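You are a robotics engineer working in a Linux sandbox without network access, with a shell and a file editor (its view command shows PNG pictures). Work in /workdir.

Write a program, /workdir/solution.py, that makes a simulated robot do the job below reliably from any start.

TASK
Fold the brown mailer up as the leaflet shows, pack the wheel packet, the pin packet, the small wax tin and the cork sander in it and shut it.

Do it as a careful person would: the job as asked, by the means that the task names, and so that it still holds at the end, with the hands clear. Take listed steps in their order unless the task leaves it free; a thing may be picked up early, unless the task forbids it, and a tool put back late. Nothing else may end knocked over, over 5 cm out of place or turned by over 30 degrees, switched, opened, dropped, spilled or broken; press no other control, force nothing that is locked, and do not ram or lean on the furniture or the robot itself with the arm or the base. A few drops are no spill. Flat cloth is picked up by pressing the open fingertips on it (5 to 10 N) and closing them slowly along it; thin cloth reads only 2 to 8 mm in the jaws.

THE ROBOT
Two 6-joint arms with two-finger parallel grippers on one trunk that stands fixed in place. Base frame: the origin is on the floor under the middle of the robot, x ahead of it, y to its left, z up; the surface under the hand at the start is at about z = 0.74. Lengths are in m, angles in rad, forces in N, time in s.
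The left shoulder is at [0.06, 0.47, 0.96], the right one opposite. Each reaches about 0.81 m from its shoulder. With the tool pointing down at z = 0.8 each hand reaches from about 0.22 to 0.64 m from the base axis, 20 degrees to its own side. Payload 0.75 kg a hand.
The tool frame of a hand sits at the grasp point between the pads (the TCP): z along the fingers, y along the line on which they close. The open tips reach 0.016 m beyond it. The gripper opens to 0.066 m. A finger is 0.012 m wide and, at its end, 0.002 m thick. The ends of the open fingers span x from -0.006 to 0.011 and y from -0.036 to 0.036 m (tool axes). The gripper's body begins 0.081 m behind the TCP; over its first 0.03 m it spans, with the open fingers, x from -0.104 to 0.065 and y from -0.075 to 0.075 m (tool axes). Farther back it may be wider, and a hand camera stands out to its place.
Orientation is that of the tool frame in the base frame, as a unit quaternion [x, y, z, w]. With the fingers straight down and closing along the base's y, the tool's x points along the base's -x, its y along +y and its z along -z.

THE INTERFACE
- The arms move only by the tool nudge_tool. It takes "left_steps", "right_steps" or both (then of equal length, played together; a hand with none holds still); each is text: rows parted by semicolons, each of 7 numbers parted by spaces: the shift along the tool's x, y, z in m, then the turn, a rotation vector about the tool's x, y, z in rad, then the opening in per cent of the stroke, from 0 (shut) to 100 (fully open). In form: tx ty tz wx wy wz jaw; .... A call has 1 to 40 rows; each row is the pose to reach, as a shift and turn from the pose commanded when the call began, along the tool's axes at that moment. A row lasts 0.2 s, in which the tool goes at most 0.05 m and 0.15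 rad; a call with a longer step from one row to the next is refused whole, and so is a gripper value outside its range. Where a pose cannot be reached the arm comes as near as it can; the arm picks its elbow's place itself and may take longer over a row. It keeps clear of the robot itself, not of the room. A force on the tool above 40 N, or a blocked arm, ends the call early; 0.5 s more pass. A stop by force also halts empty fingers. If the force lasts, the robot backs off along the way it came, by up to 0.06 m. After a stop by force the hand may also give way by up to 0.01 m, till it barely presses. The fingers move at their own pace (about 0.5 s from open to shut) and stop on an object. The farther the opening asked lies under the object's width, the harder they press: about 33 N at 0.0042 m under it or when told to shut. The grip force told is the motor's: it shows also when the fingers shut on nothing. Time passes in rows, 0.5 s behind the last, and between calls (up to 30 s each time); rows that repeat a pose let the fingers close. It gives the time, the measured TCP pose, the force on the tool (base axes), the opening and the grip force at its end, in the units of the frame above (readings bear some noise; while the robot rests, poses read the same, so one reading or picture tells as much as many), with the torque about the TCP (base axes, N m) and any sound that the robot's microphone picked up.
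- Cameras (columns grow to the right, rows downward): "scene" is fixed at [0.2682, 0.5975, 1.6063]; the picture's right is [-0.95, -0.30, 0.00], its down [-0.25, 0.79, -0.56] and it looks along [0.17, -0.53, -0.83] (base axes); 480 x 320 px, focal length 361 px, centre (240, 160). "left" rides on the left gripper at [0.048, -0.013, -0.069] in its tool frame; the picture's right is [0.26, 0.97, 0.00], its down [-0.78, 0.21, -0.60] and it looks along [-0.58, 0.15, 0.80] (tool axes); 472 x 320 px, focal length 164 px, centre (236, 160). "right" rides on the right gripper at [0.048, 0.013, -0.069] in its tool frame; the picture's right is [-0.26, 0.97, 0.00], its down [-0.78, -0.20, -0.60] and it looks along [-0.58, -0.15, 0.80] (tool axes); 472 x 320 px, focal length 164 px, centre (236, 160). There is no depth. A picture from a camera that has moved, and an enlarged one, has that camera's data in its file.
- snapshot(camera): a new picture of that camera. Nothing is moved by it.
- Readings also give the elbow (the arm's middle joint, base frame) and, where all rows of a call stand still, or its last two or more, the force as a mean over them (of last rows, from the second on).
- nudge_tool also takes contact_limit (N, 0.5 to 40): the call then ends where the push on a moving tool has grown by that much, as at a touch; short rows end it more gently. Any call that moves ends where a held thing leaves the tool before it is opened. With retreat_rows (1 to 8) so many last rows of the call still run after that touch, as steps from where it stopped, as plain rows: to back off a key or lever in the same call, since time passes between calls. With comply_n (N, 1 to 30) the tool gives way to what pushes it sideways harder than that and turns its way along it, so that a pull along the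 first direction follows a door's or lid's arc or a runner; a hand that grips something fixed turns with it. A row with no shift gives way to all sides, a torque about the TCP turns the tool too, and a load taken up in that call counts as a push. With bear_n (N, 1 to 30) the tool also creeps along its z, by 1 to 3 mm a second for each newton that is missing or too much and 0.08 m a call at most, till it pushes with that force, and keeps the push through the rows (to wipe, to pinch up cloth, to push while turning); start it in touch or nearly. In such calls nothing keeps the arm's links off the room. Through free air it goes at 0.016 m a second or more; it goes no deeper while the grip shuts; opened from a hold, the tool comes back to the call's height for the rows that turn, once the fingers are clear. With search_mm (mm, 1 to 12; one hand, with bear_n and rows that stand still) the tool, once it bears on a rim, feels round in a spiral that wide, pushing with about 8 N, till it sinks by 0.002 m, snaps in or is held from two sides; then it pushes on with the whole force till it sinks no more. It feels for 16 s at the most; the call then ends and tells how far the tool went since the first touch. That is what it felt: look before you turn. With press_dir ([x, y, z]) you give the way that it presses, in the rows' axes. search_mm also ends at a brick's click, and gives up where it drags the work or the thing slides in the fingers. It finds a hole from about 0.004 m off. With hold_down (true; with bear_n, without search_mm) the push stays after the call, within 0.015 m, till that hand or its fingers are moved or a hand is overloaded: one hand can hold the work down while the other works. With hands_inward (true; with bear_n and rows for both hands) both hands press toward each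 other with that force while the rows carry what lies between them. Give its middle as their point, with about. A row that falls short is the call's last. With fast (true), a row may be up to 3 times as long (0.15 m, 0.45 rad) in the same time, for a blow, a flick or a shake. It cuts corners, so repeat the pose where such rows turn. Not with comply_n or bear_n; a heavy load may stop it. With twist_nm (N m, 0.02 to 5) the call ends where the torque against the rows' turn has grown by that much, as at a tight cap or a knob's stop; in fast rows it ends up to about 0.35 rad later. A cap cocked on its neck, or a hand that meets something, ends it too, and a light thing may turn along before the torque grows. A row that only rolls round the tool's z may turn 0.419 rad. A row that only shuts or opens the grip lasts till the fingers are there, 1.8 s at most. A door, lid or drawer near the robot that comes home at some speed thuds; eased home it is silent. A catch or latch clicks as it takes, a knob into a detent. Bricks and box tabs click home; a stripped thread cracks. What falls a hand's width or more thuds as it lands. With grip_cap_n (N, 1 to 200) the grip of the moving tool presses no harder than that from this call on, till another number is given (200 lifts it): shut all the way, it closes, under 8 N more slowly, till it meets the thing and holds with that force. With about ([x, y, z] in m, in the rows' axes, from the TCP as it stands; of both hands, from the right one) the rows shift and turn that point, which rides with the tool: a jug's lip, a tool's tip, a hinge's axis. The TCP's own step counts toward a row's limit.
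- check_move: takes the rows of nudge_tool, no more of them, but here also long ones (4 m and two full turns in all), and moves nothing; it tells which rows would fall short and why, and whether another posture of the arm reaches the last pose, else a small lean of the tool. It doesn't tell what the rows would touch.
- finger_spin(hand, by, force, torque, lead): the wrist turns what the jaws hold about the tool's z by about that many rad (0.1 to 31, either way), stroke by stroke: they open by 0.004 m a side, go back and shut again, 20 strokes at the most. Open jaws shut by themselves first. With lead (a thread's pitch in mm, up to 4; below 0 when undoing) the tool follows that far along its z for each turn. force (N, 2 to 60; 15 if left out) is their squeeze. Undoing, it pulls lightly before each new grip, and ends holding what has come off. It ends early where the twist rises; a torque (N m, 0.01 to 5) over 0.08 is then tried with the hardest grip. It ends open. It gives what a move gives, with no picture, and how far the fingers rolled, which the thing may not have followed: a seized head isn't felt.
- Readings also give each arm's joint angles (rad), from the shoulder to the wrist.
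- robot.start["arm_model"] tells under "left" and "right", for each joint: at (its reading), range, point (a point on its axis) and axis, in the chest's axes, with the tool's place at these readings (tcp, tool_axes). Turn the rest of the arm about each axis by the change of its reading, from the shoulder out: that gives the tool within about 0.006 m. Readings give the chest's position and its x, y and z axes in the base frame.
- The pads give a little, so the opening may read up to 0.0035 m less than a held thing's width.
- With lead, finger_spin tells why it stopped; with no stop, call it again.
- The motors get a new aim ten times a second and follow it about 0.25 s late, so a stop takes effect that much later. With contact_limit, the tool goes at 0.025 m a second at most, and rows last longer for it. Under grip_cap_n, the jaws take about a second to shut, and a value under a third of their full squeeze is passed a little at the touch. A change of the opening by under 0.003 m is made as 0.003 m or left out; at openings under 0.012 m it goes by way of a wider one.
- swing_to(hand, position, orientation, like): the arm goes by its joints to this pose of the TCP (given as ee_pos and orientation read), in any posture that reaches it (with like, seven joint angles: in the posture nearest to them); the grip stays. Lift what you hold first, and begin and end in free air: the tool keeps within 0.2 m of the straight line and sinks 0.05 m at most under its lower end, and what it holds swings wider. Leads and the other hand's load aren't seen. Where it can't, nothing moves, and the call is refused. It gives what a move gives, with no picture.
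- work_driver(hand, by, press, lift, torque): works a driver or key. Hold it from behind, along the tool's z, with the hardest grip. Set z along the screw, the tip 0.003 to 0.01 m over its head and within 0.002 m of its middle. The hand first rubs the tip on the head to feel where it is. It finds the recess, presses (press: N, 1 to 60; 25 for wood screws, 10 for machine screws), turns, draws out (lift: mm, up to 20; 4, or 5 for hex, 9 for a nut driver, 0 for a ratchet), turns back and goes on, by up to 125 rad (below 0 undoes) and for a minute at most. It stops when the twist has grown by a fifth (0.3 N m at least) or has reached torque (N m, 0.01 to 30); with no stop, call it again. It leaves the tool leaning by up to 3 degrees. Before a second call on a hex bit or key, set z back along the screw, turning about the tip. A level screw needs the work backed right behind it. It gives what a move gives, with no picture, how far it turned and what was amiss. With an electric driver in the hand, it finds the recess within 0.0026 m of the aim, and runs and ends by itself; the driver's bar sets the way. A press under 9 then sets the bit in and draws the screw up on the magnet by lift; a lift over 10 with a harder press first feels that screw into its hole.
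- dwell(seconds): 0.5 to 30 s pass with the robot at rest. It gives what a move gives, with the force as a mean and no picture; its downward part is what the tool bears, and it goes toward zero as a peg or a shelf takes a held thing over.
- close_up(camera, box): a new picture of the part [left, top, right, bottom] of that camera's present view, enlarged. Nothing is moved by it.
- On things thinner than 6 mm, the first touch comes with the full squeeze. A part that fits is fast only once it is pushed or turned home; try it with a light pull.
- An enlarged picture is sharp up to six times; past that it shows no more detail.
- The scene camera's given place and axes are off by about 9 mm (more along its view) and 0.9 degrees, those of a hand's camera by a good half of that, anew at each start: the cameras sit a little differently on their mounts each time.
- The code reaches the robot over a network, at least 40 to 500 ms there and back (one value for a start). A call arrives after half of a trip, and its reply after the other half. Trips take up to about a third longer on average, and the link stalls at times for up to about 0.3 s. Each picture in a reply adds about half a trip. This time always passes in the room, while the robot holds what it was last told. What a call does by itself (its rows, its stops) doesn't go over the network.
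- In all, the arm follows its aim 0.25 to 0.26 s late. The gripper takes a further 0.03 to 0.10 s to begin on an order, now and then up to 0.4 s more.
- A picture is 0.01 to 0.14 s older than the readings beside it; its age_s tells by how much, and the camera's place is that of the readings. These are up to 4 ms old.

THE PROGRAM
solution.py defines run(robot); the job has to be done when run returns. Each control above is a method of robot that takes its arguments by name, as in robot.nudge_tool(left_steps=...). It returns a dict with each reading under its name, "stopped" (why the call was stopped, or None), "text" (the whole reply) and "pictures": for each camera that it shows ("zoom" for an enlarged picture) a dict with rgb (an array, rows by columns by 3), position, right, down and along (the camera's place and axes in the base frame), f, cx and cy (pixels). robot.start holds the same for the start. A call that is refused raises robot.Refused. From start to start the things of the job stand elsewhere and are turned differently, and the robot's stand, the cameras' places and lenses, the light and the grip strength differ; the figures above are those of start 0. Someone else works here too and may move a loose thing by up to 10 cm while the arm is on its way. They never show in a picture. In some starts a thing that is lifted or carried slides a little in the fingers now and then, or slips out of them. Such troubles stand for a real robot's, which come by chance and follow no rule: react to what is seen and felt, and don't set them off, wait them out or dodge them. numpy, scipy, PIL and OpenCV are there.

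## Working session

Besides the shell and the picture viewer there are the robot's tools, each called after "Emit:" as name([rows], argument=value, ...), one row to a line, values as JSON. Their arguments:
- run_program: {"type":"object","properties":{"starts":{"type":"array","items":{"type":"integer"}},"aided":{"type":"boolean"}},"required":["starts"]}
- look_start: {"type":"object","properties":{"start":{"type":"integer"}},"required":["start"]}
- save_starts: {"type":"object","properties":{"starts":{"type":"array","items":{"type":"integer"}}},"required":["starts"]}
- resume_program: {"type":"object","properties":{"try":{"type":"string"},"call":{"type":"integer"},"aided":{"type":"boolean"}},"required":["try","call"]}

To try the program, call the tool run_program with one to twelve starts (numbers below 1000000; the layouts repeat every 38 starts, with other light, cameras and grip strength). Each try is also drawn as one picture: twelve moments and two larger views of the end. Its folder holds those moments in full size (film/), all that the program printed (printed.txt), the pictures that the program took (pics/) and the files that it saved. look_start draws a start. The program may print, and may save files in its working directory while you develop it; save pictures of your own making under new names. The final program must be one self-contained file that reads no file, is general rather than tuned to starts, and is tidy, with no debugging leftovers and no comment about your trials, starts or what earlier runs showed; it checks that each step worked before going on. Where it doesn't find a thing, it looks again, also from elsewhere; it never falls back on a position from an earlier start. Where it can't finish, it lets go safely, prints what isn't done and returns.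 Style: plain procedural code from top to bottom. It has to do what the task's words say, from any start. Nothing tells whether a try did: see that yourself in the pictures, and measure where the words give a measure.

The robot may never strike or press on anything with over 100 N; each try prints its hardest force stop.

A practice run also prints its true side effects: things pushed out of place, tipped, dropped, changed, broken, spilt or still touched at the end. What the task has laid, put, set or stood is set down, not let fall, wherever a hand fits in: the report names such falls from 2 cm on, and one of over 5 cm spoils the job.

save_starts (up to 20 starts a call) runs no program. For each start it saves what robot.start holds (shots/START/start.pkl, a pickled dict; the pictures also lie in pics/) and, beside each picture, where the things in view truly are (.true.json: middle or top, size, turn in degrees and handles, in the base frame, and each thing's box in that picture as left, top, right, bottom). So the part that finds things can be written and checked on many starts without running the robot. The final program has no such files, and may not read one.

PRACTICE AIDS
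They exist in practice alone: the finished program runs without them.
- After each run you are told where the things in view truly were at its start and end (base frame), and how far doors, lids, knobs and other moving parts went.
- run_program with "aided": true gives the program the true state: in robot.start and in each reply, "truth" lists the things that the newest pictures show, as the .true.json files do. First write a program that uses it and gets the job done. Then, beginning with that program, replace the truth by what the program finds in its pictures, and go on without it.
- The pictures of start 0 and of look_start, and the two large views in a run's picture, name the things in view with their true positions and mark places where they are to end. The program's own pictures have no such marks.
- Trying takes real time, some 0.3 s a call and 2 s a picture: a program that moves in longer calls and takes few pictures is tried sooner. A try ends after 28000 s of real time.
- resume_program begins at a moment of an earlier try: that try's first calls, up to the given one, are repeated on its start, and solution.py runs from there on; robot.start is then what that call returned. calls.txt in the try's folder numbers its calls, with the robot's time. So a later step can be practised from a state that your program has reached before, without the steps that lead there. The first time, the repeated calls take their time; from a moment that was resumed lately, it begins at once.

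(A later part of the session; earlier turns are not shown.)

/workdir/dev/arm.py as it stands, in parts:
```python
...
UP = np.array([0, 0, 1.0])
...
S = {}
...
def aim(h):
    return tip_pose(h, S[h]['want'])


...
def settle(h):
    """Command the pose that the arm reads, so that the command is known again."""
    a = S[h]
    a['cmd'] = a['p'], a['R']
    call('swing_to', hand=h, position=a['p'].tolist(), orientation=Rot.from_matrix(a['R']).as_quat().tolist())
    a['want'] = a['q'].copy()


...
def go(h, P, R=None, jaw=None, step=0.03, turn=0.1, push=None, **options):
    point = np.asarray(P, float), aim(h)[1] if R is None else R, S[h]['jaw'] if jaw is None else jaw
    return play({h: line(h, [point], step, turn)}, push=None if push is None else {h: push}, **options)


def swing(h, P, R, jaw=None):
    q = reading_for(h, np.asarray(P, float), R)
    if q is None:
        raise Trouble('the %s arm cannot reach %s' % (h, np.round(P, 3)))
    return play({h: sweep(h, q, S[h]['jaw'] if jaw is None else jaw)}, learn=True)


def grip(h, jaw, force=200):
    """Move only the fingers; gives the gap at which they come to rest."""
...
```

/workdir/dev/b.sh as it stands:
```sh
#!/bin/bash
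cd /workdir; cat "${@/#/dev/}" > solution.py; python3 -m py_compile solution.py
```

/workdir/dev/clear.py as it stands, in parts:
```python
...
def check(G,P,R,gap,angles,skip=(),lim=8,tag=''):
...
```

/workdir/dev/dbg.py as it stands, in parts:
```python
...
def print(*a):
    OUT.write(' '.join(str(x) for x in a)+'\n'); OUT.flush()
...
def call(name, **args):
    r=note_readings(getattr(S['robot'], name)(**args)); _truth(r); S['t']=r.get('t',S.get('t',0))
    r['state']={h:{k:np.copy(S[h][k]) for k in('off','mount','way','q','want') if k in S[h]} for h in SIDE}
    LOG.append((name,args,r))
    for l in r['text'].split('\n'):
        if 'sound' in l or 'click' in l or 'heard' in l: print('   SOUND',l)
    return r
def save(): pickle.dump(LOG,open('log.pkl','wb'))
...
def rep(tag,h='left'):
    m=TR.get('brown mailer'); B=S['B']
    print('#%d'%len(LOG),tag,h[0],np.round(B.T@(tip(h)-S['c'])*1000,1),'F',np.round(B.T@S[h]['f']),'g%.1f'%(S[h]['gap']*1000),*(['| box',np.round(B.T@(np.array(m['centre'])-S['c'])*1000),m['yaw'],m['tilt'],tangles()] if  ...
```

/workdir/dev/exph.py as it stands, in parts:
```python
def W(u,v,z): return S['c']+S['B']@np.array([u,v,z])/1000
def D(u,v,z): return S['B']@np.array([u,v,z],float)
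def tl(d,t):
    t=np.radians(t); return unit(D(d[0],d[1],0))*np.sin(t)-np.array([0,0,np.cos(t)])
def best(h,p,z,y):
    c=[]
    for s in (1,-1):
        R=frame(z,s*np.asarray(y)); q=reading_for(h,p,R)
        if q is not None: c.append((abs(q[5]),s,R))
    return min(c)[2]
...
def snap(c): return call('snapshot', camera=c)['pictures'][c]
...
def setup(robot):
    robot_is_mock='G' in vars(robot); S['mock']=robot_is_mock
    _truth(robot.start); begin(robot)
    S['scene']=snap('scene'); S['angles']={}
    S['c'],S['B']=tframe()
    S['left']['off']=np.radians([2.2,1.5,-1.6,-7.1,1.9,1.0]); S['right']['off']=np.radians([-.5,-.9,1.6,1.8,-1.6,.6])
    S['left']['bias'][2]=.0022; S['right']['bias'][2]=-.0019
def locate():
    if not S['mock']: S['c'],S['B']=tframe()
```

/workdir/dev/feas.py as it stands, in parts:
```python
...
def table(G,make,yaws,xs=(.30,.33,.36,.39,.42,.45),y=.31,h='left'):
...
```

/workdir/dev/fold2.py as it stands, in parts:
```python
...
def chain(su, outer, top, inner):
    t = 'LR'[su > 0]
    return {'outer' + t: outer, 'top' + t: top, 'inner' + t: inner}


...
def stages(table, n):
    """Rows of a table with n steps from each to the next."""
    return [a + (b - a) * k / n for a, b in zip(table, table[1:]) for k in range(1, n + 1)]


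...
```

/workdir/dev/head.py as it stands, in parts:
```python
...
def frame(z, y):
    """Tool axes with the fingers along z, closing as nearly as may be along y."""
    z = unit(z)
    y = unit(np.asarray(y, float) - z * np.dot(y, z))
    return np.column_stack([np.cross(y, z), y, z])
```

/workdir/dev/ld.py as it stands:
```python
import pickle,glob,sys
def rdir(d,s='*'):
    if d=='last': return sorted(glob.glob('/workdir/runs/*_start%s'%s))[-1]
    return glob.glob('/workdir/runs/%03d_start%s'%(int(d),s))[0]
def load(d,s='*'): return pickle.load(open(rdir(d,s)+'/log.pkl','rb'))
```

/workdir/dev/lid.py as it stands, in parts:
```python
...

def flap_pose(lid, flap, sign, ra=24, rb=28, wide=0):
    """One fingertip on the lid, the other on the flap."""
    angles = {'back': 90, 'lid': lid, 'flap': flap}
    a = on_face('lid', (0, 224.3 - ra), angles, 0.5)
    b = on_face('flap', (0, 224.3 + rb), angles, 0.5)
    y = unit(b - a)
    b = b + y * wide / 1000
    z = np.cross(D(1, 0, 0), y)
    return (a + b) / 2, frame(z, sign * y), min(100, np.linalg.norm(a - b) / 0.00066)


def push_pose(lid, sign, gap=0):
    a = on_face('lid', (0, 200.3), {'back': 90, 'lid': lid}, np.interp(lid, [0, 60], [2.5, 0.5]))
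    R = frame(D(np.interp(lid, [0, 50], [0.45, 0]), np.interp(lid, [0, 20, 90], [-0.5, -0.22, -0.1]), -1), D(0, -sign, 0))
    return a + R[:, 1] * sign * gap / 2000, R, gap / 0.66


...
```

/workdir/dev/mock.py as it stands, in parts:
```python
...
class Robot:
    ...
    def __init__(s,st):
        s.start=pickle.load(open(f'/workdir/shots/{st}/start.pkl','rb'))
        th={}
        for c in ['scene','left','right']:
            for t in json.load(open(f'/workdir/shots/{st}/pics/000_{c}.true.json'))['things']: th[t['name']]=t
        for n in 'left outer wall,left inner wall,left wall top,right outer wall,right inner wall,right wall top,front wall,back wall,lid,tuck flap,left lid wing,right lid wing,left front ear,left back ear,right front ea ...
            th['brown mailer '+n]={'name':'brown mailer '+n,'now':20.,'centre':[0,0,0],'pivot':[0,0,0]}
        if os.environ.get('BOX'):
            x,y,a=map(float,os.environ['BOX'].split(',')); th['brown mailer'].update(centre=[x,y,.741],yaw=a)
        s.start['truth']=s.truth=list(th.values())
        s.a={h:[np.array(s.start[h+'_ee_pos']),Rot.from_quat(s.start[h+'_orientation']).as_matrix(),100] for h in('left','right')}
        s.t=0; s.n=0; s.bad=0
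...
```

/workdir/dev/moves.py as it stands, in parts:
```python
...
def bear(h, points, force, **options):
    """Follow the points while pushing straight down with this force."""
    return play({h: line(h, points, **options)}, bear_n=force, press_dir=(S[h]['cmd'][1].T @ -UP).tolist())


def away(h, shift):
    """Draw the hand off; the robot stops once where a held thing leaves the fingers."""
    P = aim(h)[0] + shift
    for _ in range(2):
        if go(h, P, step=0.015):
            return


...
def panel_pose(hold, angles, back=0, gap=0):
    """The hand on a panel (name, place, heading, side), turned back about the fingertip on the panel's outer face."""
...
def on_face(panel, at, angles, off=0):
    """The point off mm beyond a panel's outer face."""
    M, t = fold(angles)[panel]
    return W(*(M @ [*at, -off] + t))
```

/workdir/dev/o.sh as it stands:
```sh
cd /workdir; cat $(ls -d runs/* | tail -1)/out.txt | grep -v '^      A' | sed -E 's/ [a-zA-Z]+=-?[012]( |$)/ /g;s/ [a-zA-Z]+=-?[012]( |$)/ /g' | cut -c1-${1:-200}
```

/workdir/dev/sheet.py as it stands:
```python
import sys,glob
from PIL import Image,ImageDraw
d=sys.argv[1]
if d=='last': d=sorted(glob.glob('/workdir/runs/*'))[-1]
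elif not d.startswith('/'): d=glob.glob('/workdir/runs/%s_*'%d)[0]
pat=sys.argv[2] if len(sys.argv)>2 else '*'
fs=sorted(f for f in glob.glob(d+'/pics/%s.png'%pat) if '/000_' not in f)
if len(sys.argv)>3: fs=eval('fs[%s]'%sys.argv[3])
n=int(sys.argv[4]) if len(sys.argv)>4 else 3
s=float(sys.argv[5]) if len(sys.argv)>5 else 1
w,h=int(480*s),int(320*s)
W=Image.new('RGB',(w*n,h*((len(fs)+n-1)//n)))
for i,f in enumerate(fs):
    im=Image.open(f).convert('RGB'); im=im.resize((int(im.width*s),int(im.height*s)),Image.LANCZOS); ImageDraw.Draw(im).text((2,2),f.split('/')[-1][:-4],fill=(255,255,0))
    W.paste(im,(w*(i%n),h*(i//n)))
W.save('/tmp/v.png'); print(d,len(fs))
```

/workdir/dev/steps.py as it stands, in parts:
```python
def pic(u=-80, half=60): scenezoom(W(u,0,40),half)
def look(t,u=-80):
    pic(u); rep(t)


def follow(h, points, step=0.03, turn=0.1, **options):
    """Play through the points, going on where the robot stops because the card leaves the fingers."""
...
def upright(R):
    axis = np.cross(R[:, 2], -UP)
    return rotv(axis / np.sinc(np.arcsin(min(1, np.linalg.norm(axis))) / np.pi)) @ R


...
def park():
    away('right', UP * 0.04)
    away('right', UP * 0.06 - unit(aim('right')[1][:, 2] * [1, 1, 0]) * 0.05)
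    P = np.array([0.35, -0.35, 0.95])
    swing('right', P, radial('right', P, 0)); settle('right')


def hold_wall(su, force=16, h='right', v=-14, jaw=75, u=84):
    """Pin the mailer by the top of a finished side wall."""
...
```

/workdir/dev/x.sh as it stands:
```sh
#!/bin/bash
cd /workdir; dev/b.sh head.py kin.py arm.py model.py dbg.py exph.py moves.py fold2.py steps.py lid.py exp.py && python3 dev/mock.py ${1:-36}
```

View /tmp/v.png

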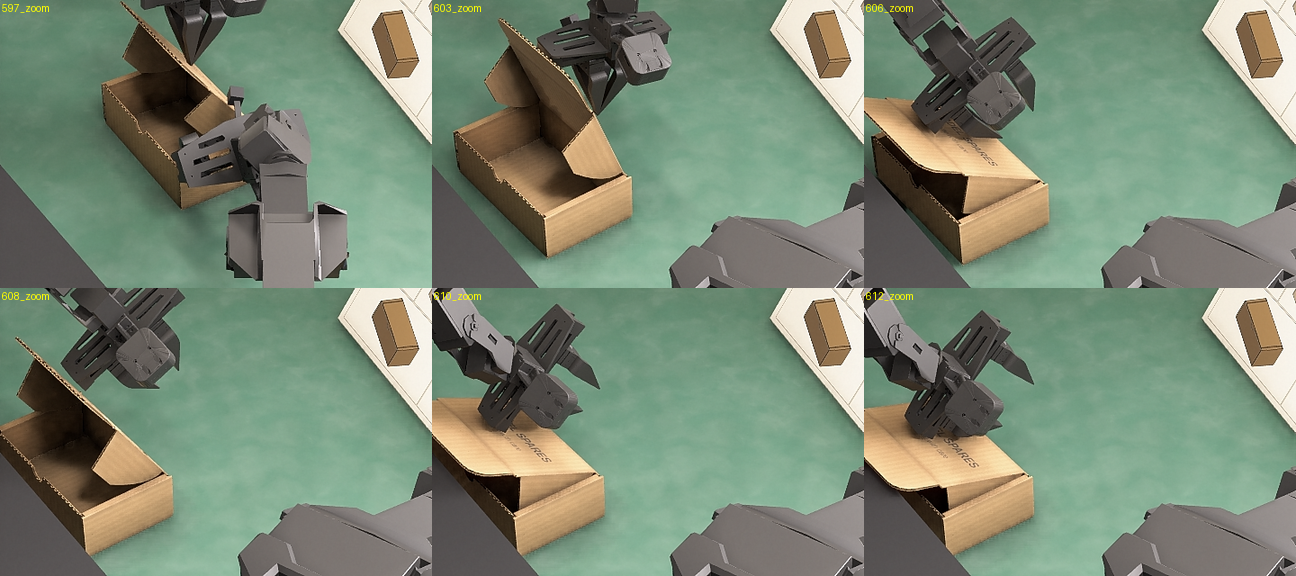

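```bash
cd /workdir; cat > /tmp/a.py <<'E'
import sys; sys.path.insert(0,'dev')
from ld import *
L=load(sys.argv[1])
for i,(n,a,r) in enumerate(L):
    if not int(sys.argv[2])<=i+1<=int(sys.argv[3]): continue
    T={t['name'].replace('brown mailer ',''):t for t in r.get('truth',[])}
    m=T.get('brown mailer')
    print(i+1,n,[k[:5] for k in a if 'steps' in k],m and (m['centre'],m['yaw'],m['tilt']),{k:round(T[k]['now']) for k in sys.argv[4:] if k in T},r.get('left_ft_force'),r.get('right_ft_force'))
E
python3 /tmp/a.py 61 9 17 lid 'right lid wing'
```

```text
9 nudge_tool ['left_'] ([0.419, 0.246, 0.741], -95.0, 0) {'lid': 1, 'right lid wing': 94} [11.0, -2.8, -0.7] [-2.9, -7.6, 17.2]
10 nudge_tool ['left_'] ([0.416, 0.249, 0.741], -93.0, 0) {'lid': 35, 'right lid wing': 114} [8.7, -2.6, 1.0] [-4.8, -5.6, 16.1]
11 close_up [] ([0.416, 0.249, 0.741], -93.0, 0) {'lid': 35, 'right lid wing': 114} None None
12 nudge_tool ['right'] ([0.392, 0.242, 0.741], -84.0, 0) {'lid': 22, 'right lid wing': 105} [6.6, -2.5, 0.1] [7.5, 10.4, -2.5]
13 nudge_tool ['right'] ([0.385, 0.233, 0.741], -83.0, 0) {'lid': 17, 'right lid wing': 94} [5.8, -2.2, 0.7] [6.1, 8.7, -3.2]
14 nudge_tool ['right'] ([0.383, 0.233, 0.741], -83.0, 0) {'lid': 16, 'right lid wing': 94} [3.5, -1.4, 0.0] [5.4, 2.0, 0.0]
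15 swing_to [] ([0.382, 0.233, 0.741], -83.0, 0) {'lid': 16, 'right lid wing': 94} [2.6, -0.3, -0.7] [-2.5, -0.5, 1.6]
16 nudge_tool ['left_'] ([0.304, 0.227, 0.742], -87.0, 0) {'lid': 18, 'right lid wing': 94} [1.9, -1.0, 2.5] [-1.6, 0.1, 1.2]
17 close_up [] ([0.303, 0.227, 0.742], -87.0, 0) {'lid': 18, 'right lid wing': 94} None None
```

```bash
cd /workdir
python3 - <<'E'
p='/workdir/dev/lid.py'; s=open(p).read()
s=s[:s.index('def push_pose')]+'''def crease_pose(lid, flap, sign, gap=0):
    """The fingers along the flap, their tips near its crease."""
    P, R, _ = panel_pose(('flap', (0, 238), (0, -1), sign), {'back': 90, 'lid': lid, 'flap': flap})
    return P, R, gap / 0.66


FLAP = np.array([(0, 0), (-6, 20), (-14, 60), (-16, 112)])
WRAPF = np.array([(-3, 40), (2, 60), (6, 85), (8, 105), (10, 127), (28, 127)])


def shut(sign, h='left'):
    P, R, j = crease_pose(0, 0, sign, 60)
    swing(h, P + D(-.16, -.01, .03), R, j); go(h, P + D(-.06, 0, 0), learn=True); go(h, P, step=.01, learn=True); rep('astride')
    S['angles'].update(lid=np.nan)
    grip(h, 0); rep('gripped')
    follow(h, [crease_pose(*r, sign) for r in stages(FLAP, 10)]); look('flap', 0)
    grip(h, 30)
    follow(h, [crease_pose(l, f, sign, 24) for l, f in stages(np.array([(-16, 112), (-3, 55)]), 10)]); rep('back')
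    away(h, -aim(h)[1][:, 2] * .06); look('off', 0)
    P, R, j = flap_pose(*WRAPF[0], sign)
    swing(h, P + D(0, -.03, .07), upright(R), j); go(h, P - R[:, 2] * .03, R, learn=True); go(h, P, step=.01); rep('on')
    for k in range(5): follow(h, [flap_pose(*r, sign) for r in stages(WRAPF[k:k + 2], 6)]); rep('wrap')
    pic(0)
    park(); rep('parked')
    T = np.array([(28, 127), (52, 127), (62, 124), (71, 116)])
    for k in range(3): follow(h, [flap_pose(*r, sign) for r in stages(T[k:k + 2], 6)]); rep('closing')
    pic(0)
    follow(h, [flap_pose(71, 116, sign, wide=w) for w in (8, 16, 24, 30)]); look('released', 0)
'''
open(p,'w').write(s)
E
cat > /tmp/f.py <<'E'
import sys; sys.path.insert(0,'/workdir/dev')
from feas import *
G=load(c=(.39,.24),yaw=75)
xs=(.30,.33,.36,.39,.42)
for y in (.2,.26):
  for s in (-1,):
    print('crease',y,s); table(G,lambda:[G['crease_pose'](*r,s) for r in G['stages'](G['FLAP'],4)],range(-135,-29,15),xs,y=y)
    print('wrap',y,s); table(G,lambda:[G['flap_pose'](*r,s) for r in [*G['WRAPF'],(52,127),(71,116),(90,90)]],range(-135,-29,15),xs,y=y)
E
python3 /tmp/f.py
```

```text
crease 0.2 -1
 -135  s53p     s53      s53      s53      s53     
 -120  p        sp       s3       s53      s53     
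 -105  p        p        p        OK       OK      
  -90  p        p        p        OK       OK      
  -75  p        p        p        OK       OK      
  -60  p        p        OK       OK       OK      
  -45  p        OK       OK       OK       OK      
  -30  OK       OK       OK       OK       OK      
wrap 0.2 -1
 -135  reach    reach    reach    reach    reach   
 -120  reach    reach    reach    reach    reach   
 -105  1p       reach    reach    reach    reach   
  -90  p        1p       reach    reach    reach   
  -75  p        p        p        reach    reach   
  -60  p        p        OK       OK       1       
  -45  p        OK       OK       OK       OK      
  -30  p        OK       OK       OK       OK      
crease 0.26 -1
 -135  s53p     s53      s53      s53      s5      
 -120  sp       s3p      s53      s53      s53     
 -105  p        p        p        OK       s       
  -90  p        p        p        OK       OK      
  -75  p        p        p        OK       OK      
  -60  p        p        OK       OK       OK      
  -45  p        OK       OK       OK       OK      
  -30  OK       OK       OK       OK       OK      
wrap 0.26 -1
 -135  s53p     s531p    reach    reach    reach   
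 -120  s5p      s51p     reach    reach    reach   
 -105  p        1p       reach    reach    reach   
  -90  p        p        1p       reach    reach   
  -75  p        p        p        1        reach   
  -60  p        p        OK       OK       1       
  -45  p        OK       OK       OK       OK      
  -30  p        OK       OK       OK       OK      
```

```bash
cd /workdir; python3 - <<'E'
p='/workdir/dev/lid.py'; s=open(p).read()
a=s.index('def flap_pose'); b=s.index('def crease_pose')
s=s[:a]+'''def flap_pose(lid, flap, tilt, sign, r=30, wide=0):
    """One fingertip on the flap, the other on the lid or behind it."""
    angles = {'back': 90, 'lid': lid, 'flap': flap}
    b = on_face('flap', (0, 224.3 + r), angles, 0.5)
    R = frame(tl((0, 1), tilt), D(0, -sign, 0))
    back, normal = -sign * R[:, 1], D(0, np.cos(np.radians(lid)), np.sin(np.radians(lid)))
    gap = min(0.056, (on_face('lid', (0, 200), angles, 0.5) - b) @ normal / (back @ normal) + np.interp(flap, [40, 95], [0.02, 0]))
    return b + back * (gap - wide / 1000) / 2, R, min(100, (gap + wide / 1000) / 0.00066)


'''+s[b:]
s=s.replace("WRAPF = np.array([(-3, 40), (2, 60), (6, 85), (8, 105), (10, 127), (28, 127)])","WRAPF = np.array([(-3, 35, -18), (4, 60, -20), (14, 85, -24), (20, 105, -18), (24, 127, -3), (28, 127, 1)])")
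s=s.replace("T = np.array([(28, 127), (52, 127), (62, 124), (71, 116)])","T = np.array([(28, 127, 1), (52, 127, 25), (62, 124, 32), (71, 116, 36)])").replace("flap_pose(71, 116, sign","flap_pose(71, 116, 36, sign")
open(p,'w').write(s)
E
cat > /tmp/f.py <<'E'
import sys; sys.path.insert(0,'/workdir/dev')
from feas import *
G=load(c=(.39,.24),yaw=-85)
xs=(.36,.375,.39,.405,.42)
for r in [*G['WRAPF'],(52,127,25),(71,116,36)]:
    P,R,j=G['flap_pose'](*r,-1); check(G,P,R,j*.66,{'back':90,'front':90,'lid':r[0],'flap':r[1],'wingL':94,'wingR':94},lim=10,tag='%s j%.0f'%(r,j))
for r in G['FLAP']:
    P,R,j=G['crease_pose'](*r,-1); check(G,P,R,3,{'back':90,'front':90,'lid':r[0],'flap':r[1],'wingL':94,'wingR':94},lim=20,tag='%s'%r)
for y in (.2,.24):
  for s in (-1,):
    print('wrap',y,s); table(G,lambda:[G['flap_pose'](*r,s) for r in [*G['WRAPF'],(52,127,25),(71,116,36)]]+[G['crease_pose'](*r,s) for r in G['stages'](G['FLAP'],4)],range(-105,-59,10),xs,y=y)
E
python3 /tmp/f.py
```

```text
[ -3  35 -18] j58 q [ 0.4  0.6  1.1  0.2  1.7 -1. ] f-/flap 0
[  4  60 -20] j64 q [ 0.5  0.5  1.3  0.2  1.6 -1. ] f-/flap 0
[ 14  85 -24] j66 q [ 0.5  0.5  1.3  0.2  1.6 -1. ] f+/lid 3 f-/flap 0
[ 20 105 -18] j61 q [ 0.5  0.5  1.5  0.2  1.4 -1. ] f+/lid 0 f-/flap 0
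[ 24 127  -3] j46 q [ 0.6  0.3  1.7  0.   1.1 -0.9] f+/lid 0 f-/flap 1
[ 28 127   1] j46 q [ 0.6  0.3  1.8 -0.   1.1 -0.9] f+/lid 0 f-/flap 0
(52, 127, 25) j46 q [ 0.8  0.2  2.2 -0.6  0.6 -0.2] f+/lid 1 f-/flap 1
(71, 116, 36) j55 q [ 1.   0.2  2.3 -1.2  0.6  0.5] f+/lid 1 f-/front 9 f-/flap 0
[0 0] q [ 0.5  0.4  1.5  0.   1.3 -1. ] f+/lid 13 f+/flap 0 f-/lid 13 f-/flap 0
[-6 20] q [ 0.6  0.3  1.7 -0.2  1.  -0.8] f+/lid 13 f+/flap 0 f-/lid 13 f-/flap 0
[-14  60] q [ 0.8  0.2  2.1 -1.1  0.6  0.1] f+/lid 12 f+/flap 0 f-/lid 12 f-/flap 0
[-16 112] q [ 0.9  0.6  2.2 -2.1  1.5  1.3] f+/lid 12 f+/flap 0 f-/lid 10 f-/flap 0
wrap 0.2 -1
 -105  5p       5        5        5        OK      
  -95  p        OK       OK       OK       OK      
  -85  p        OK       OK       OK       OK      
  -75  p        OK       OK       OK       OK      
  -65  OK       OK       OK       OK       OK      
wrap 0.24 -1
 -105  5p       5        5        s5       s5      
  -95  5p       5        5        5        OK      
  -85  p        OK       OK       OK       OK      
  -75  p        OK       OK       OK       OK      
  -65  OK       OK       OK       OK       OK      
```

```bash
cd /workdir; cat > dev/exp.py <<'E'
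def run(robot):
    setup(robot)
    try:
        S['angles']={'back':90,'front':90,'earBL':90,'earFL':90,'earBR':90,'earFR':90,**chain(-1,90,90,90),**chain(1,90,90,90),'wingL':94,'wingR':94}
        away('right',UP*.03); snap('scene'); locate()
        hold_wall(1,v=-26,jaw=58,u=87)
        snap('scene'); locate(); shut(-1)
    except Trouble as e: print('TROUBLE',e)
    finally:
        save()
E
BOX=.415,.24,-94 N=22 dev/x.sh; cat /tmp/mock/out.txt | grep TROUBLE
```

```text
ok 36 46 calls 73 s
```

Emit:
resume_program(try="060_start36", call=518, aided=true)

```text
start 36: the program ran to its end; ended at 1027 s after 45 calls; force stops 0; side effects: post box lid is still touched; picture: runs/062_start36/film.png
truly, at the start (base frame, m): brown mailer middle [0.33, 0.13, 0.741], turned -84.0 degrees; wheel packet middle [0.423, -0.206, 0.765], turned -6.0 degrees; brown mailer inside top [0.334, 0.13, 0.743], turned -84.0 degrees; pin packet middle [0.421, -0.278, 0.765], turned 7.0 degrees; small wax tin middle [0.329, -0.206, 0.765], turned -90.0 degrees; cork sander middle [0.329, -0.278, 0.765], turned -12.0 degrees; goods board middle [0.375, -0.24, 0.748], turned -90.0 degrees; brown mailer right outer wall middle [0.343, 0.008, 0.741], turned to -0.0 degrees (shut 90.0, open 0.0); brown mailer right back ear middle [0.426, 0.024, 0.741], turned to 0.0 degrees (shut 90.0, open 0.0); brown mailer back wall middle [0.416, 0.139, 0.741], turned to -0.0 degrees (shut 90.0, open 0.0); brown mailer right wall top middle [0.346, -0.024, 0.741], turned to 0.0 degrees (shut 90.0, open 0.0); brown mailer right front ear middle [0.258, 0.007, 0.741], turned to -0.0 degrees (shut 90.0, open 0.0); brown mailer front wall middle [0.246, 0.121, 0.741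], turned to 0.0 degrees (shut 90.0, open 0.0); brown mailer right inner wall middle [0.35, -0.056, 0.741], turned to 0.0 degrees (shut 90.0, open 0.0); brown mailer right lid wing middle [0.51, 0.045, 0.741], turned to 0.0 degrees (shut 90.0, open 0.0); brown mailer lid middle [0.499, 0.147, 0.741], turned to -0.0 degrees (shut 90.0, open 0.0)
truly, at the end (base frame, m): brown mailer middle [0.42, 0.245, 0.741], turned -93.0 degrees; wheel packet middle [0.423, -0.206, 0.765], turned -6.0 degrees; brown mailer inside top [0.424, 0.245, 0.743], turned -93.0 degrees; pin packet middle [0.421, -0.278, 0.765], turned 7.0 degrees; small wax tin middle [0.329, -0.206, 0.765], turned -90.0 degrees; cork sander middle [0.329, -0.278, 0.765], turned -12.0 degrees; brown mailer tuck flap middle [0.369, 0.248, 0.808], turned to 102.5 degrees (shut 90.0, open 0.0); brown mailer front wall middle [0.363, 0.248, 0.77], turned to 89.3 degrees (shut 90.0, open 0.0); brown mailer lid middle [0.423, 0.245, 0.816], turned to 70.8 degrees (shut 90.0, open 0.0); brown mailer right lid wing middle [0.411, 0.165, 0.796], turned to 94.2 degrees (shut 90.0, open 0.0); brown mailer right wall top middle [0.415, 0.155, 0.799], turned to 93.1 degrees (shut 90.0, open 0.0); brown mailer left lid wing middle [0.42, 0.326, 0.796], turned to 93.8 degrees (shut 90.0, open 0.0); brown mailer right outer wall middle [0.415, 0.152, 0.771], turned to 89.5 degrees (shut 90.0, open 0.0); brown mailer left wall top middle [0.425, 0.335, 0.799], turned to 92.1 degrees (shut 90.0, open 0.0); brown mailer left inner wall middle [0.425, 0.331, 0.771], turned to 87.2 degrees (shut 90.0, open 0.0); brown mailer back wall middle [0.476, 0.242, 0.771], turned to 91.3 degrees (shut 90.0, open 0.0)
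truly, parts that move: brown mailer right outer wall turns from 90 (shut) to 0 (open) degrees: -0 at the start, -0 to 90.4 on the way, 89.5 at the end; brown mailer right back ear turns from 90 (shut) to 0 (open) degrees: 0 at the start, 0 to 0 on the way, 0 at the end; brown mailer back wall turns from 90 (shut) to 0 (open) degrees: -0 at the start, -0 to 91.3 on the way, 91.3 at the end; brown mailer right wall top turns from 90 (shut) to 0 (open) degrees: 0 at the start, 0 to 94.2 on the way, 93.1 at the end; brown mailer right front ear turns from 90 (shut) to 0 (open) degrees: -0 at the start, -0 to -0 on the way, -0 at the end; brown mailer front wall turns from 90 (shut) to 0 (open) degrees: 0 at the start, 0 to 90.2 on the way, 89.3 at the end; brown mailer right inner wall turns from 90 (shut) to 0 (open) degrees: 0 at the start, 0 to 86.4 on the way, 86.2 at the end; brown mailer right lid wing turns from 90 (shut) to 0 (open) degrees: 0 at the start, 0 to 95 on the way, 94.2 at the end
```

```bash
cd /workdir; dev/o.sh 260 | sed -E 's/ (ear..|outer.|inner.|top.)=[0-9]+//g'; python3 dev/sheet.py last '*zoom*' -6: 3 0.9
```

```text
#14 held r [ 83.1 -24.3  61. ] F [ 5. -3. 12.] g38.2 | box [ 3. -1.  1.] -94.0 0 back=90 front=90 wingL=94 wingR=94
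#18 astride l [ -0.1  56.  182.1] F [-3. -6. -1.] g60.1 | box [-1.  1.  1.] -94.0 0 back=90 front=90 wingL=94 wingR=94
#20 gripped l [  0.2  56.3 182.1] F [-2. -2.  1.] g2.0 | box [-1.  1.  1.] -94.0 0 back=90 front=90 wingL=94 wingR=94
#22 flap l [  5.6  72.4 165.1] F [-2. -5.  5.] g2.1 | box [-2.  2.  1.] -94.0 0 back=87 flap=108 front=90 lid=-10 wingL=94 wingR=94
#24 back l [ -0.5  51.3 176.8] F [-0. -0. -3.] g24.4 | box [-2.  2.  1.] -94.0 0 back=88 flap=54 front=90 wingL=94 wingR=94
#26 off l [ -0.8   4.4 212.2] F [ 3.  5. -1.] g24.4 | box [-2.  2.  1.] -94.0 0 back=89 flap=54 front=90 wingL=94 wingR=94
#29 on l [  0.2  66.4 190.6] F [ 5. 11.  2.] g38.4 | box [-2.  2.  1.] -94.0 0 back=89 flap=54 front=90 wingL=94 wingR=94
#30 wrap l [  1.2  43.  179.3] F [ 4. 10.  2.] g41.3 | box [-2.  2.  1.] -94.0 0 back=90 flap=59 front=90 lid=3 wingL=94 wingR=94
#31 wrap l [  1.3  19.8 156.9] F [0. 3. 5.] g44.5 | box [-2.  2.  1.] -94.0 0 back=91 flap=80 front=90 lid=10 wingL=94 wingR=94
#32 wrap l [  1.5  14.  149.1] F [3. 8. 5.] g40.0 | box [-2.  2.  1.] -94.0 0 back=91 flap=92 front=90 lid=16 wingL=94 wingR=94
#33 wrap l [  2.1  10.4 140.5] F [3. 5. 5.] g29.1 | box [-2.  2.  1.] -94.0 0 back=91 flap=116 front=90 lid=22 wingL=94 wingR=94
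#34 wrap l [  2.2   5.4 134. ] F [5. 8. 2.] g29.7 | box [-2.  2.  1.] -94.0 0 back=91 flap=120 front=90 lid=26 wingL=94 wingR=94
#39 parked l [  2.4   3.7 134.9] F [2. 2. 2.] g29.5 | box [-2.  1.  1.] -94.0 0 back=91 flap=119 front=90 lid=26 wingL=94 wingR=94
#40 closing l [  0.7 -18.1 106.4] F [2. 3. 2.] g30.0 | box [-5.  6.  1.] -93.0 0 back=91 flap=118 front=90 lid=52 wingL=94 wingR=94
#41 closing l [  0.2 -25.8  90.5] F [0. 1. 4.] g32.8 | box [-7. 10.  1.] -93.0 0 flap=104 front=90 lid=64 wingL=94 wingR=94
#42 closing l [  0.5 -30.2  77.5] F [0. 2. 4.] g36.3 | box [-8.  9.  1.] -93.0 0 flap=102 front=89 lid=72 wingL=94 wingR=94
#45 released l [ -1.  -41.7  68.5] F [0. 3. 3.] g65.9 | box [-8.  4.  1.] -93.0 0 flap=102 front=89 lid=71 wingL=94 wingR=94
/workdir/runs/062_start36 6
```

View /tmp/v.png

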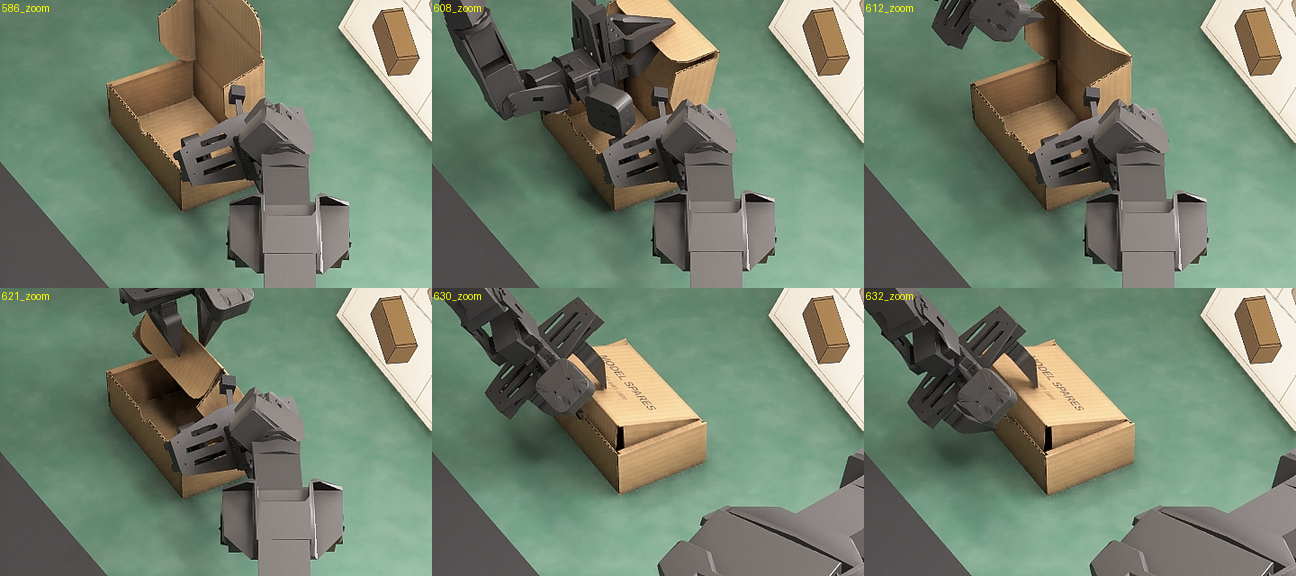

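```bash
cd /workdir
tail -1 runs/062_start36/calls.txt
cat > dev/exp.py <<'E'
def run(robot):
    setup(robot)
    try:
        h='left'
        away(h,UP*.07); look('free',0); locate()
        P=W(0,-38,62); R=frame(tl((0,1),5),D(1,0,0)); R=best(h,P,R[:,2],R[:,1])
        swing(h,P+UP*.08,R,60); go(h,P+UP*.04,learn=True)
        follow(h,[(P+UP*z,R,60) for z in np.arange(.036,.001,-.003)]); rep('down')
        bear(h,[(*aim(h),60)]*8,10); look('pressed',0)
        away(h,UP*.08); settle(h); look('off',0)
        call('dwell',seconds=20); look('later',0)
    except Trouble as e: print('TROUBLE',e)
    finally:
        save()
E
BOX=.42,.245,-93 N=22 dev/x.sh; cat /tmp/mock/out.txt | grep TROUBLE
```

```text
563 1027.2 s close_up
ok 36 16 calls 34 s
```

Emit:
resume_program(try="062_start36", call=563, aided=true)

```text
start 36: the program ran to its end; ended at 1068 s after 16 calls; force stops 0; side effects: none; picture: runs/063_start36/film.png
truly, at the start (base frame, m): brown mailer middle [0.33, 0.13, 0.741], turned -84.0 degrees; wheel packet middle [0.423, -0.206, 0.765], turned -6.0 degrees; brown mailer inside top [0.334, 0.13, 0.743], turned -84.0 degrees; pin packet middle [0.421, -0.278, 0.765], turned 7.0 degrees; small wax tin middle [0.329, -0.206, 0.765], turned -90.0 degrees; cork sander middle [0.329, -0.278, 0.765], turned -12.0 degrees; goods board middle [0.375, -0.24, 0.748], turned -90.0 degrees; brown mailer right outer wall middle [0.343, 0.008, 0.741], turned to -0.0 degrees (shut 90.0, open 0.0); brown mailer right back ear middle [0.426, 0.024, 0.741], turned to 0.0 degrees (shut 90.0, open 0.0); brown mailer back wall middle [0.416, 0.139, 0.741], turned to -0.0 degrees (shut 90.0, open 0.0); brown mailer right wall top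 middle [0.346, -0.024, 0.741], turned to 0.0 degrees (shut 90.0, open 0.0); brown mailer right front ear middle [0.258, 0.007, 0.741], turned to -0.0 degrees (shut 90.0, open 0.0); brown mailer front wall middle [0.246, 0.121, 0.741], turned to 0.0 degrees (shut 90.0, open 0.0); brown mailer right inner wall middle [0.35, -0.056, 0.741], turned to 0.0 degrees (shut 90.0, open 0.0); brown mailer right lid wing middle [0.51, 0.045, 0.741], turned to 0.0 degrees (shut 90.0, open 0.0); brown mailer lid middle [0.499, 0.147, 0.741], turned to -0.0 degrees (shut 90.0, open 0.0)
truly, at the end (base frame, m): brown mailer middle [0.42, 0.246, 0.741], turned -94.0 degrees; wheel packet middle [0.423, -0.206, 0.765], turned -6.0 degrees; brown mailer inside top [0.424, 0.245, 0.743], turned -94.0 degrees; pin packet middle [0.421, -0.278, 0.765], turned 7.0 degrees; small wax tin middle [0.329, -0.206, 0.765], turned -90.0 degrees; cork sander middle [0.329, -0.278, 0.765], turned -12.0 degrees; brown mailer lid middle [0.421, 0.246, 0.797], turned to 91.5 degrees (shut 90.0, open 0.0); brown mailer front wall middle [0.364, 0.249, 0.77], turned to 89.3 degrees (shut 90.0, open 0.0); brown mailer tuck flap middle [0.367, 0.249, 0.769], turned to 88.1 degrees (shut 90.0, open 0.0); brown mailer right wall top middle [0.415, 0.156, 0.799], turned to 93.1 degrees (shut 90.0, open 0.0); brown mailer left wall top middle [0.426, 0.336, 0.799], turned to 92.1 degrees (shut 90.0, open 0.0); brown mailer right lid wing middle [0.416, 0.165, 0.776], turned to 94.2 degrees (shut 90.0, open 0.0); brown mailer left lid wing middle [0.426, 0.326, 0.776], turned to 93.8 degrees (shut 90.0, open 0.0); brown mailer back wall middle [0.476, 0.242, 0.771], turned to 91.0 degrees (shut 90.0, open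 0.0); brown mailer left inner wall middle [0.426, 0.332, 0.771], turned to 87.2 degrees (shut 90.0, open 0.0); brown mailer right outer wall middle [0.414, 0.152, 0.771], turned to 89.5 degrees (shut 90.0, open 0.0)
truly, parts that move: brown mailer right outer wall turns from 90 (shut) to 0 (open) degrees: -0 at the start, -0 to 90.4 on the way, 89.5 at the end; brown mailer right back ear turns from 90 (shut) to 0 (open) degrees: 0 at the start, 0 to 0 on the way, 0 at the end; brown mailer back wall turns from 90 (shut) to 0 (open) degrees: -0 at the start, -0 to 91.3 on the way, 91 at the end; brown mailer right wall top turns from 90 (shut) to 0 (open) degrees: 0 at the start, 0 to 94.2 on the way, 93.1 at the end; brown mailer right front ear turns from 90 (shut) to 0 (open) degrees: -0 at the start, -0 to -0 on the way, -0 at the end; brown mailer front wall turns from 90 (shut) to 0 (open) degrees: 0 at the start, 0 to 90.2 on the way, 89.3 at the end; brown mailer right inner wall turns from 90 (shut) to 0 (open) degrees: 0 at the start, 0 to 86.4 on the way, 86.2 at the end; brown mailer right lid wing turns from 90 (shut) to 0 (open) degrees: 0 at the start, 0 to 95 on the way, 94.2 at the end
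```

```bash
cd /workdir; dev/o.sh 260 | sed -E 's/ (ear..|outer.|inner.|top.)=[0-9]+//g'; python3 dev/sheet.py last '*zoom*' -4: 4 0.7
```

```text
#6 free l [  4.2 -47.8 135.8] F [-1. -0. -3.] g65.9 | box [ 0. -1.  1.] -93.0 0 flap=102 front=89 lid=71 wingL=94 wingR=94
#9 down l [  1.3 -38.1  66.5] F [2. 1. 4.] g40.0 | box [-0.  1.  1.] -93.0 0 back=91 flap=93 front=89 lid=86 wingL=94 wingR=94
#11 pressed l [  0.4 -36.6  56.9] F [-1. -2. 11.] g39.9 | box [-0.  2.  1.] -94.0 0 back=91 flap=88 front=89 lid=92 wingL=94 wingR=94
#14 off l [ -0.2 -38.9 128.6] F [ 1. -0.  2.] g40.0 | box [-1.  1.  1.] -94.0 0 back=91 flap=88 front=89 lid=92 wingL=94 wingR=94
#16 later l [ -1.  -40.1 125.8] F [-0. -1.  1.] g40.0 | box [-1.  1.  1.] -94.0 0 back=91 flap=88 front=89 lid=92 wingL=94 wingR=94
/workdir/runs/063_start36 4
```

View /tmp/v.png

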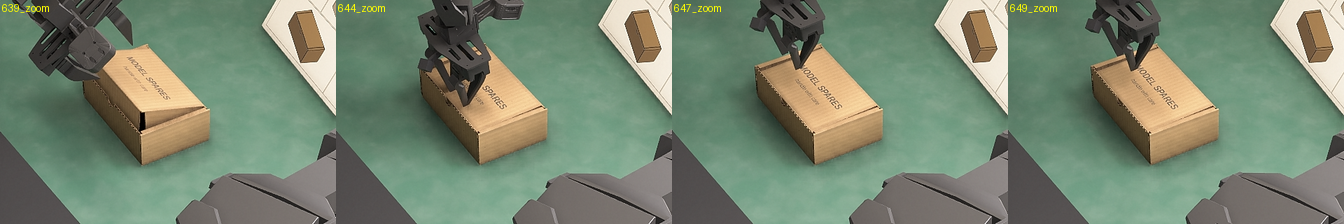

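```bash
cd /workdir
cat dev/flatfit.py; python3 - <<'E'
from PIL import Image
import numpy as np
ss=[1,2,3,5,7,9,12,15,20,26,30,35]
W=Image.new('RGB',(4*360,3*244))
for i,s in enumerate(ss):
    import pickle
    st=pickle.load(open(f'/workdir/shots/{s}/start.pkl','rb'))
    im=Image.fromarray(st['pictures']['left' if i%2==0 else 'right']['rgb']).resize((360,244),Image.LANCZOS)
    W.paste(im,(360*(i%4),244*(i//4)))
W.save('/tmp/v.png')
E
```

```text
import sys; sys.path.insert(0,'/tmp'); sys.path.insert(0,'/workdir/dev')
from ld import *
from lib import *
from scipy.ndimage import map_coordinates
def samples():
    P=[];N=[]
    polys=[np.array(p[3],float) for p in PANELS.values()]
    for poly in polys+[np.array(s,float) for s in SLOTS]:
        slot=len(poly)==4 and abs(abs(poly[0,0])-86.5)<3 and abs(poly[:,1]).max()<45
        for a,b in zip(poly,np.roll(poly,-1,0)):
            l=np.linalg.norm(b-a); d=(b-a)/l; n=np.array([d[1],-d[0]])
            k=int(l/2.5)
            for t in (np.arange(k)+.5)/max(k,1):
                p=a+(b-a)*t
                if abs(p[0])>213 and 17<abs(p[1])<42: continue
                if slot or not any(cv2.pointPolygonTest(q.astype(np.float32),tuple(p+n*1.),False)>=0 for q in polys): P.append([*p,3]);N.append([*n,0])
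    return np.array(P),np.array(N)
PS,NS=samples()
def cam(pic,x):
    R=rotv(x[3:]); q=dict(pic); q['position']=pic['position']+x[:3]
    for k in('right','down','along'): q[k]=R@pic[k]
    return q
def fit(pic,c,B):
    rgb=pic['rgb'].astype(np.float32); red=cv2.GaussianBlur(rgb,(0,0),.6)
    ch=np.log((red[...,0]+8)/(red[...,1]+8)); lum=np.sqrt(red[...,0])
    dark=cv2.morphologyEx((red.max(2)<75).astype(np.uint8),cv2.MORPH_OPEN,np.ones((7,7))); dark=cv2.dilate(dark,np.ones((7,7)))
    x=np.zeros(6); Pw=c+PS@B.T/1000; Nw=NS@B.T/1000
    for rng in (25,25,18,18,12,8,5,3,2,2):
        q=cam(pic,x); p=project(q,Pw); t=project(q,Pw+np.cross(Nw,[0,0,1])*.3)-p; n=np.stack([t[:,1],-t[:,0]],1); n/=np.linalg.norm(n,axis=1)[:,None]
        n*=np.sign(((project(q,Pw+Nw*.3)-p)*n).sum(1))[:,None]
        ok=((Pw-q['position'])@q['along']>.03)&(p[:,0]>3)&(p[:,0]<469)&(p[:,1]>3)&(p[:,1]<317)
        s=np.arange(-rng-1,rng+1.01,.25); xy=p[:,None]+n[:,None]*s[None,:,None]-.5
        f=lambda im:map_coordinates(im,[xy[...,1],xy[...,0]],order=1,mode='nearest')
        v=f(ch)*12 if rng>6 else f(lum); g=v[:,:-4]-v[:,4:]; g[f(dark)[:,2:-2]>0]=0
        k=g.argmax(1); gm=g.max(1); ok&=(gm>.8)&(k>0)&(k<g.shape[1]-1)
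        w0=np.clip(g-.6*gm[:,None],0,None)*(abs(np.arange(g.shape[1])-k[:,None])<8); d=(w0*s[2:-2]).sum(1)/(w0.sum(1)+1e-9)
        tgt=p+n*d[:,None]
        for it in range(4):
            r0=((project(cam(pic,x),Pw)-tgt)*n).sum(1)[ok]
            J=np.stack([(((project(cam(pic,x+e*1e-5),Pw)-tgt)*n).sum(1)[ok]-r0)/1e-5 for e in np.eye(6)],1)
            sc=max(rng/4,.4); w=1/(1+(r0/sc)**2)/sc**2; Pr=np.diag([1/.01**2]*3+[1/.06**2]*3)*(10 if rng>6 else 1)
            H=J.T@(J*w[:,None])+Pr; x=x-np.linalg.solve(H,J.T@(w*r0)+Pr@x)
    return x,ok.sum(),np.median(abs(r0)) if len(r0) else 9,np.sqrt(np.diag(np.linalg.inv(H)))
def truepose(th):
    from scipy.optimize import least_squares
    nm={'':(0,0),' right outer wall':(122.6,0),' right wall top':(154.8,0),' right inner wall':(186.8,0),' right back ear':(114.8,84.2),' right front ear':(114.8,-84.2),' back wall':(0,85.7),' front wall':(0,-85.1),' right lid wing':(103.2,170.5),' lid':(0,169.6),' tuck flap':(0,249.8)}
    for k in list(nm):
        if 'right' in k: nm[k.replace('right','left')]=(-nm[k][0],nm[k][1])
    A=np.array([nm[k] for k in nm if 'brown mailer'+k in th])/1000; Bp=np.array([th['brown mailer'+k]['centre'][:2] for k in nm if 'brown mailer'+k in th])
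    a=A-A.mean(0);b=Bp-Bp.mean(0); y=np.arctan2((a[:,0]*b[:,1]-a[:,1]*b[:,0]).sum(),(a*b).sum()); B=rotv([0,0,y])
    return np.array([*(Bp.mean(0)-B[:2,:2]@A.mean(0)),.74]),B
if __name__=='__main__':
  data={}
  for st in (0,36):
    L=load(10,st); th={}
    for n,a,r in L:
        for t in r.get('truth',[]): th[t['name']]=t
    c,B=truepose(th); rows=[]; ims=[]
    for i,(n,a,r) in enumerate(L):
        if n=='snapshot' and a['camera']!='scene':
            h=a['camera']; pic=r['pictures'][h]; pr=L[i-1][2]
            x,k,med,sd=fit(pic,c,B)
            p=np.array(pr[h+'_ee_pos']);R=Rot.from_quat(pr[h+'_orientation']).as_matrix()
            q=cam(pic,x); Rc=rotv(x[3:]); tp=p+TIP*R[:,2]; dt=q['position']+Rc@(tp-pic['position'])-tp
            rows.append(dict(h=h,x=x,k=k,med=med,sd=sd,p=p,R=R,q=np.delete(pr[h+'_joint angles'],2),pic={k:v for k,v in pic.items() if k!='rgb'},dt=dt))
            im=pic['rgb'].copy()
            for u in project(q,c+PS@B.T/1000):
                if abs(u).max()<999: cv2.circle(im,(int(u[0]),int(u[1])),1,(255,0,255),-1)
            ims.append(im)
            if st==36 and len(rows)%2: print(h[0],k,'%.2f'%med,'tip err',np.round(dt*1000,1),'rot',np.round(np.degrees(x[3:]),1),'q',np.round(rows[-1]['q'],1))
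    data[st]=rows
  pickle.dump(data,open('/tmp/cal.pkl','wb'))
  cv2.imwrite('/tmp/v.png',cv2.resize(np.vstack([np.hstack(ims[i:i+4]) for i in (0,4,28)]),None,fx=.75,fy=.75,interpolation=cv2.INTER_AREA)[...,::-1])
```

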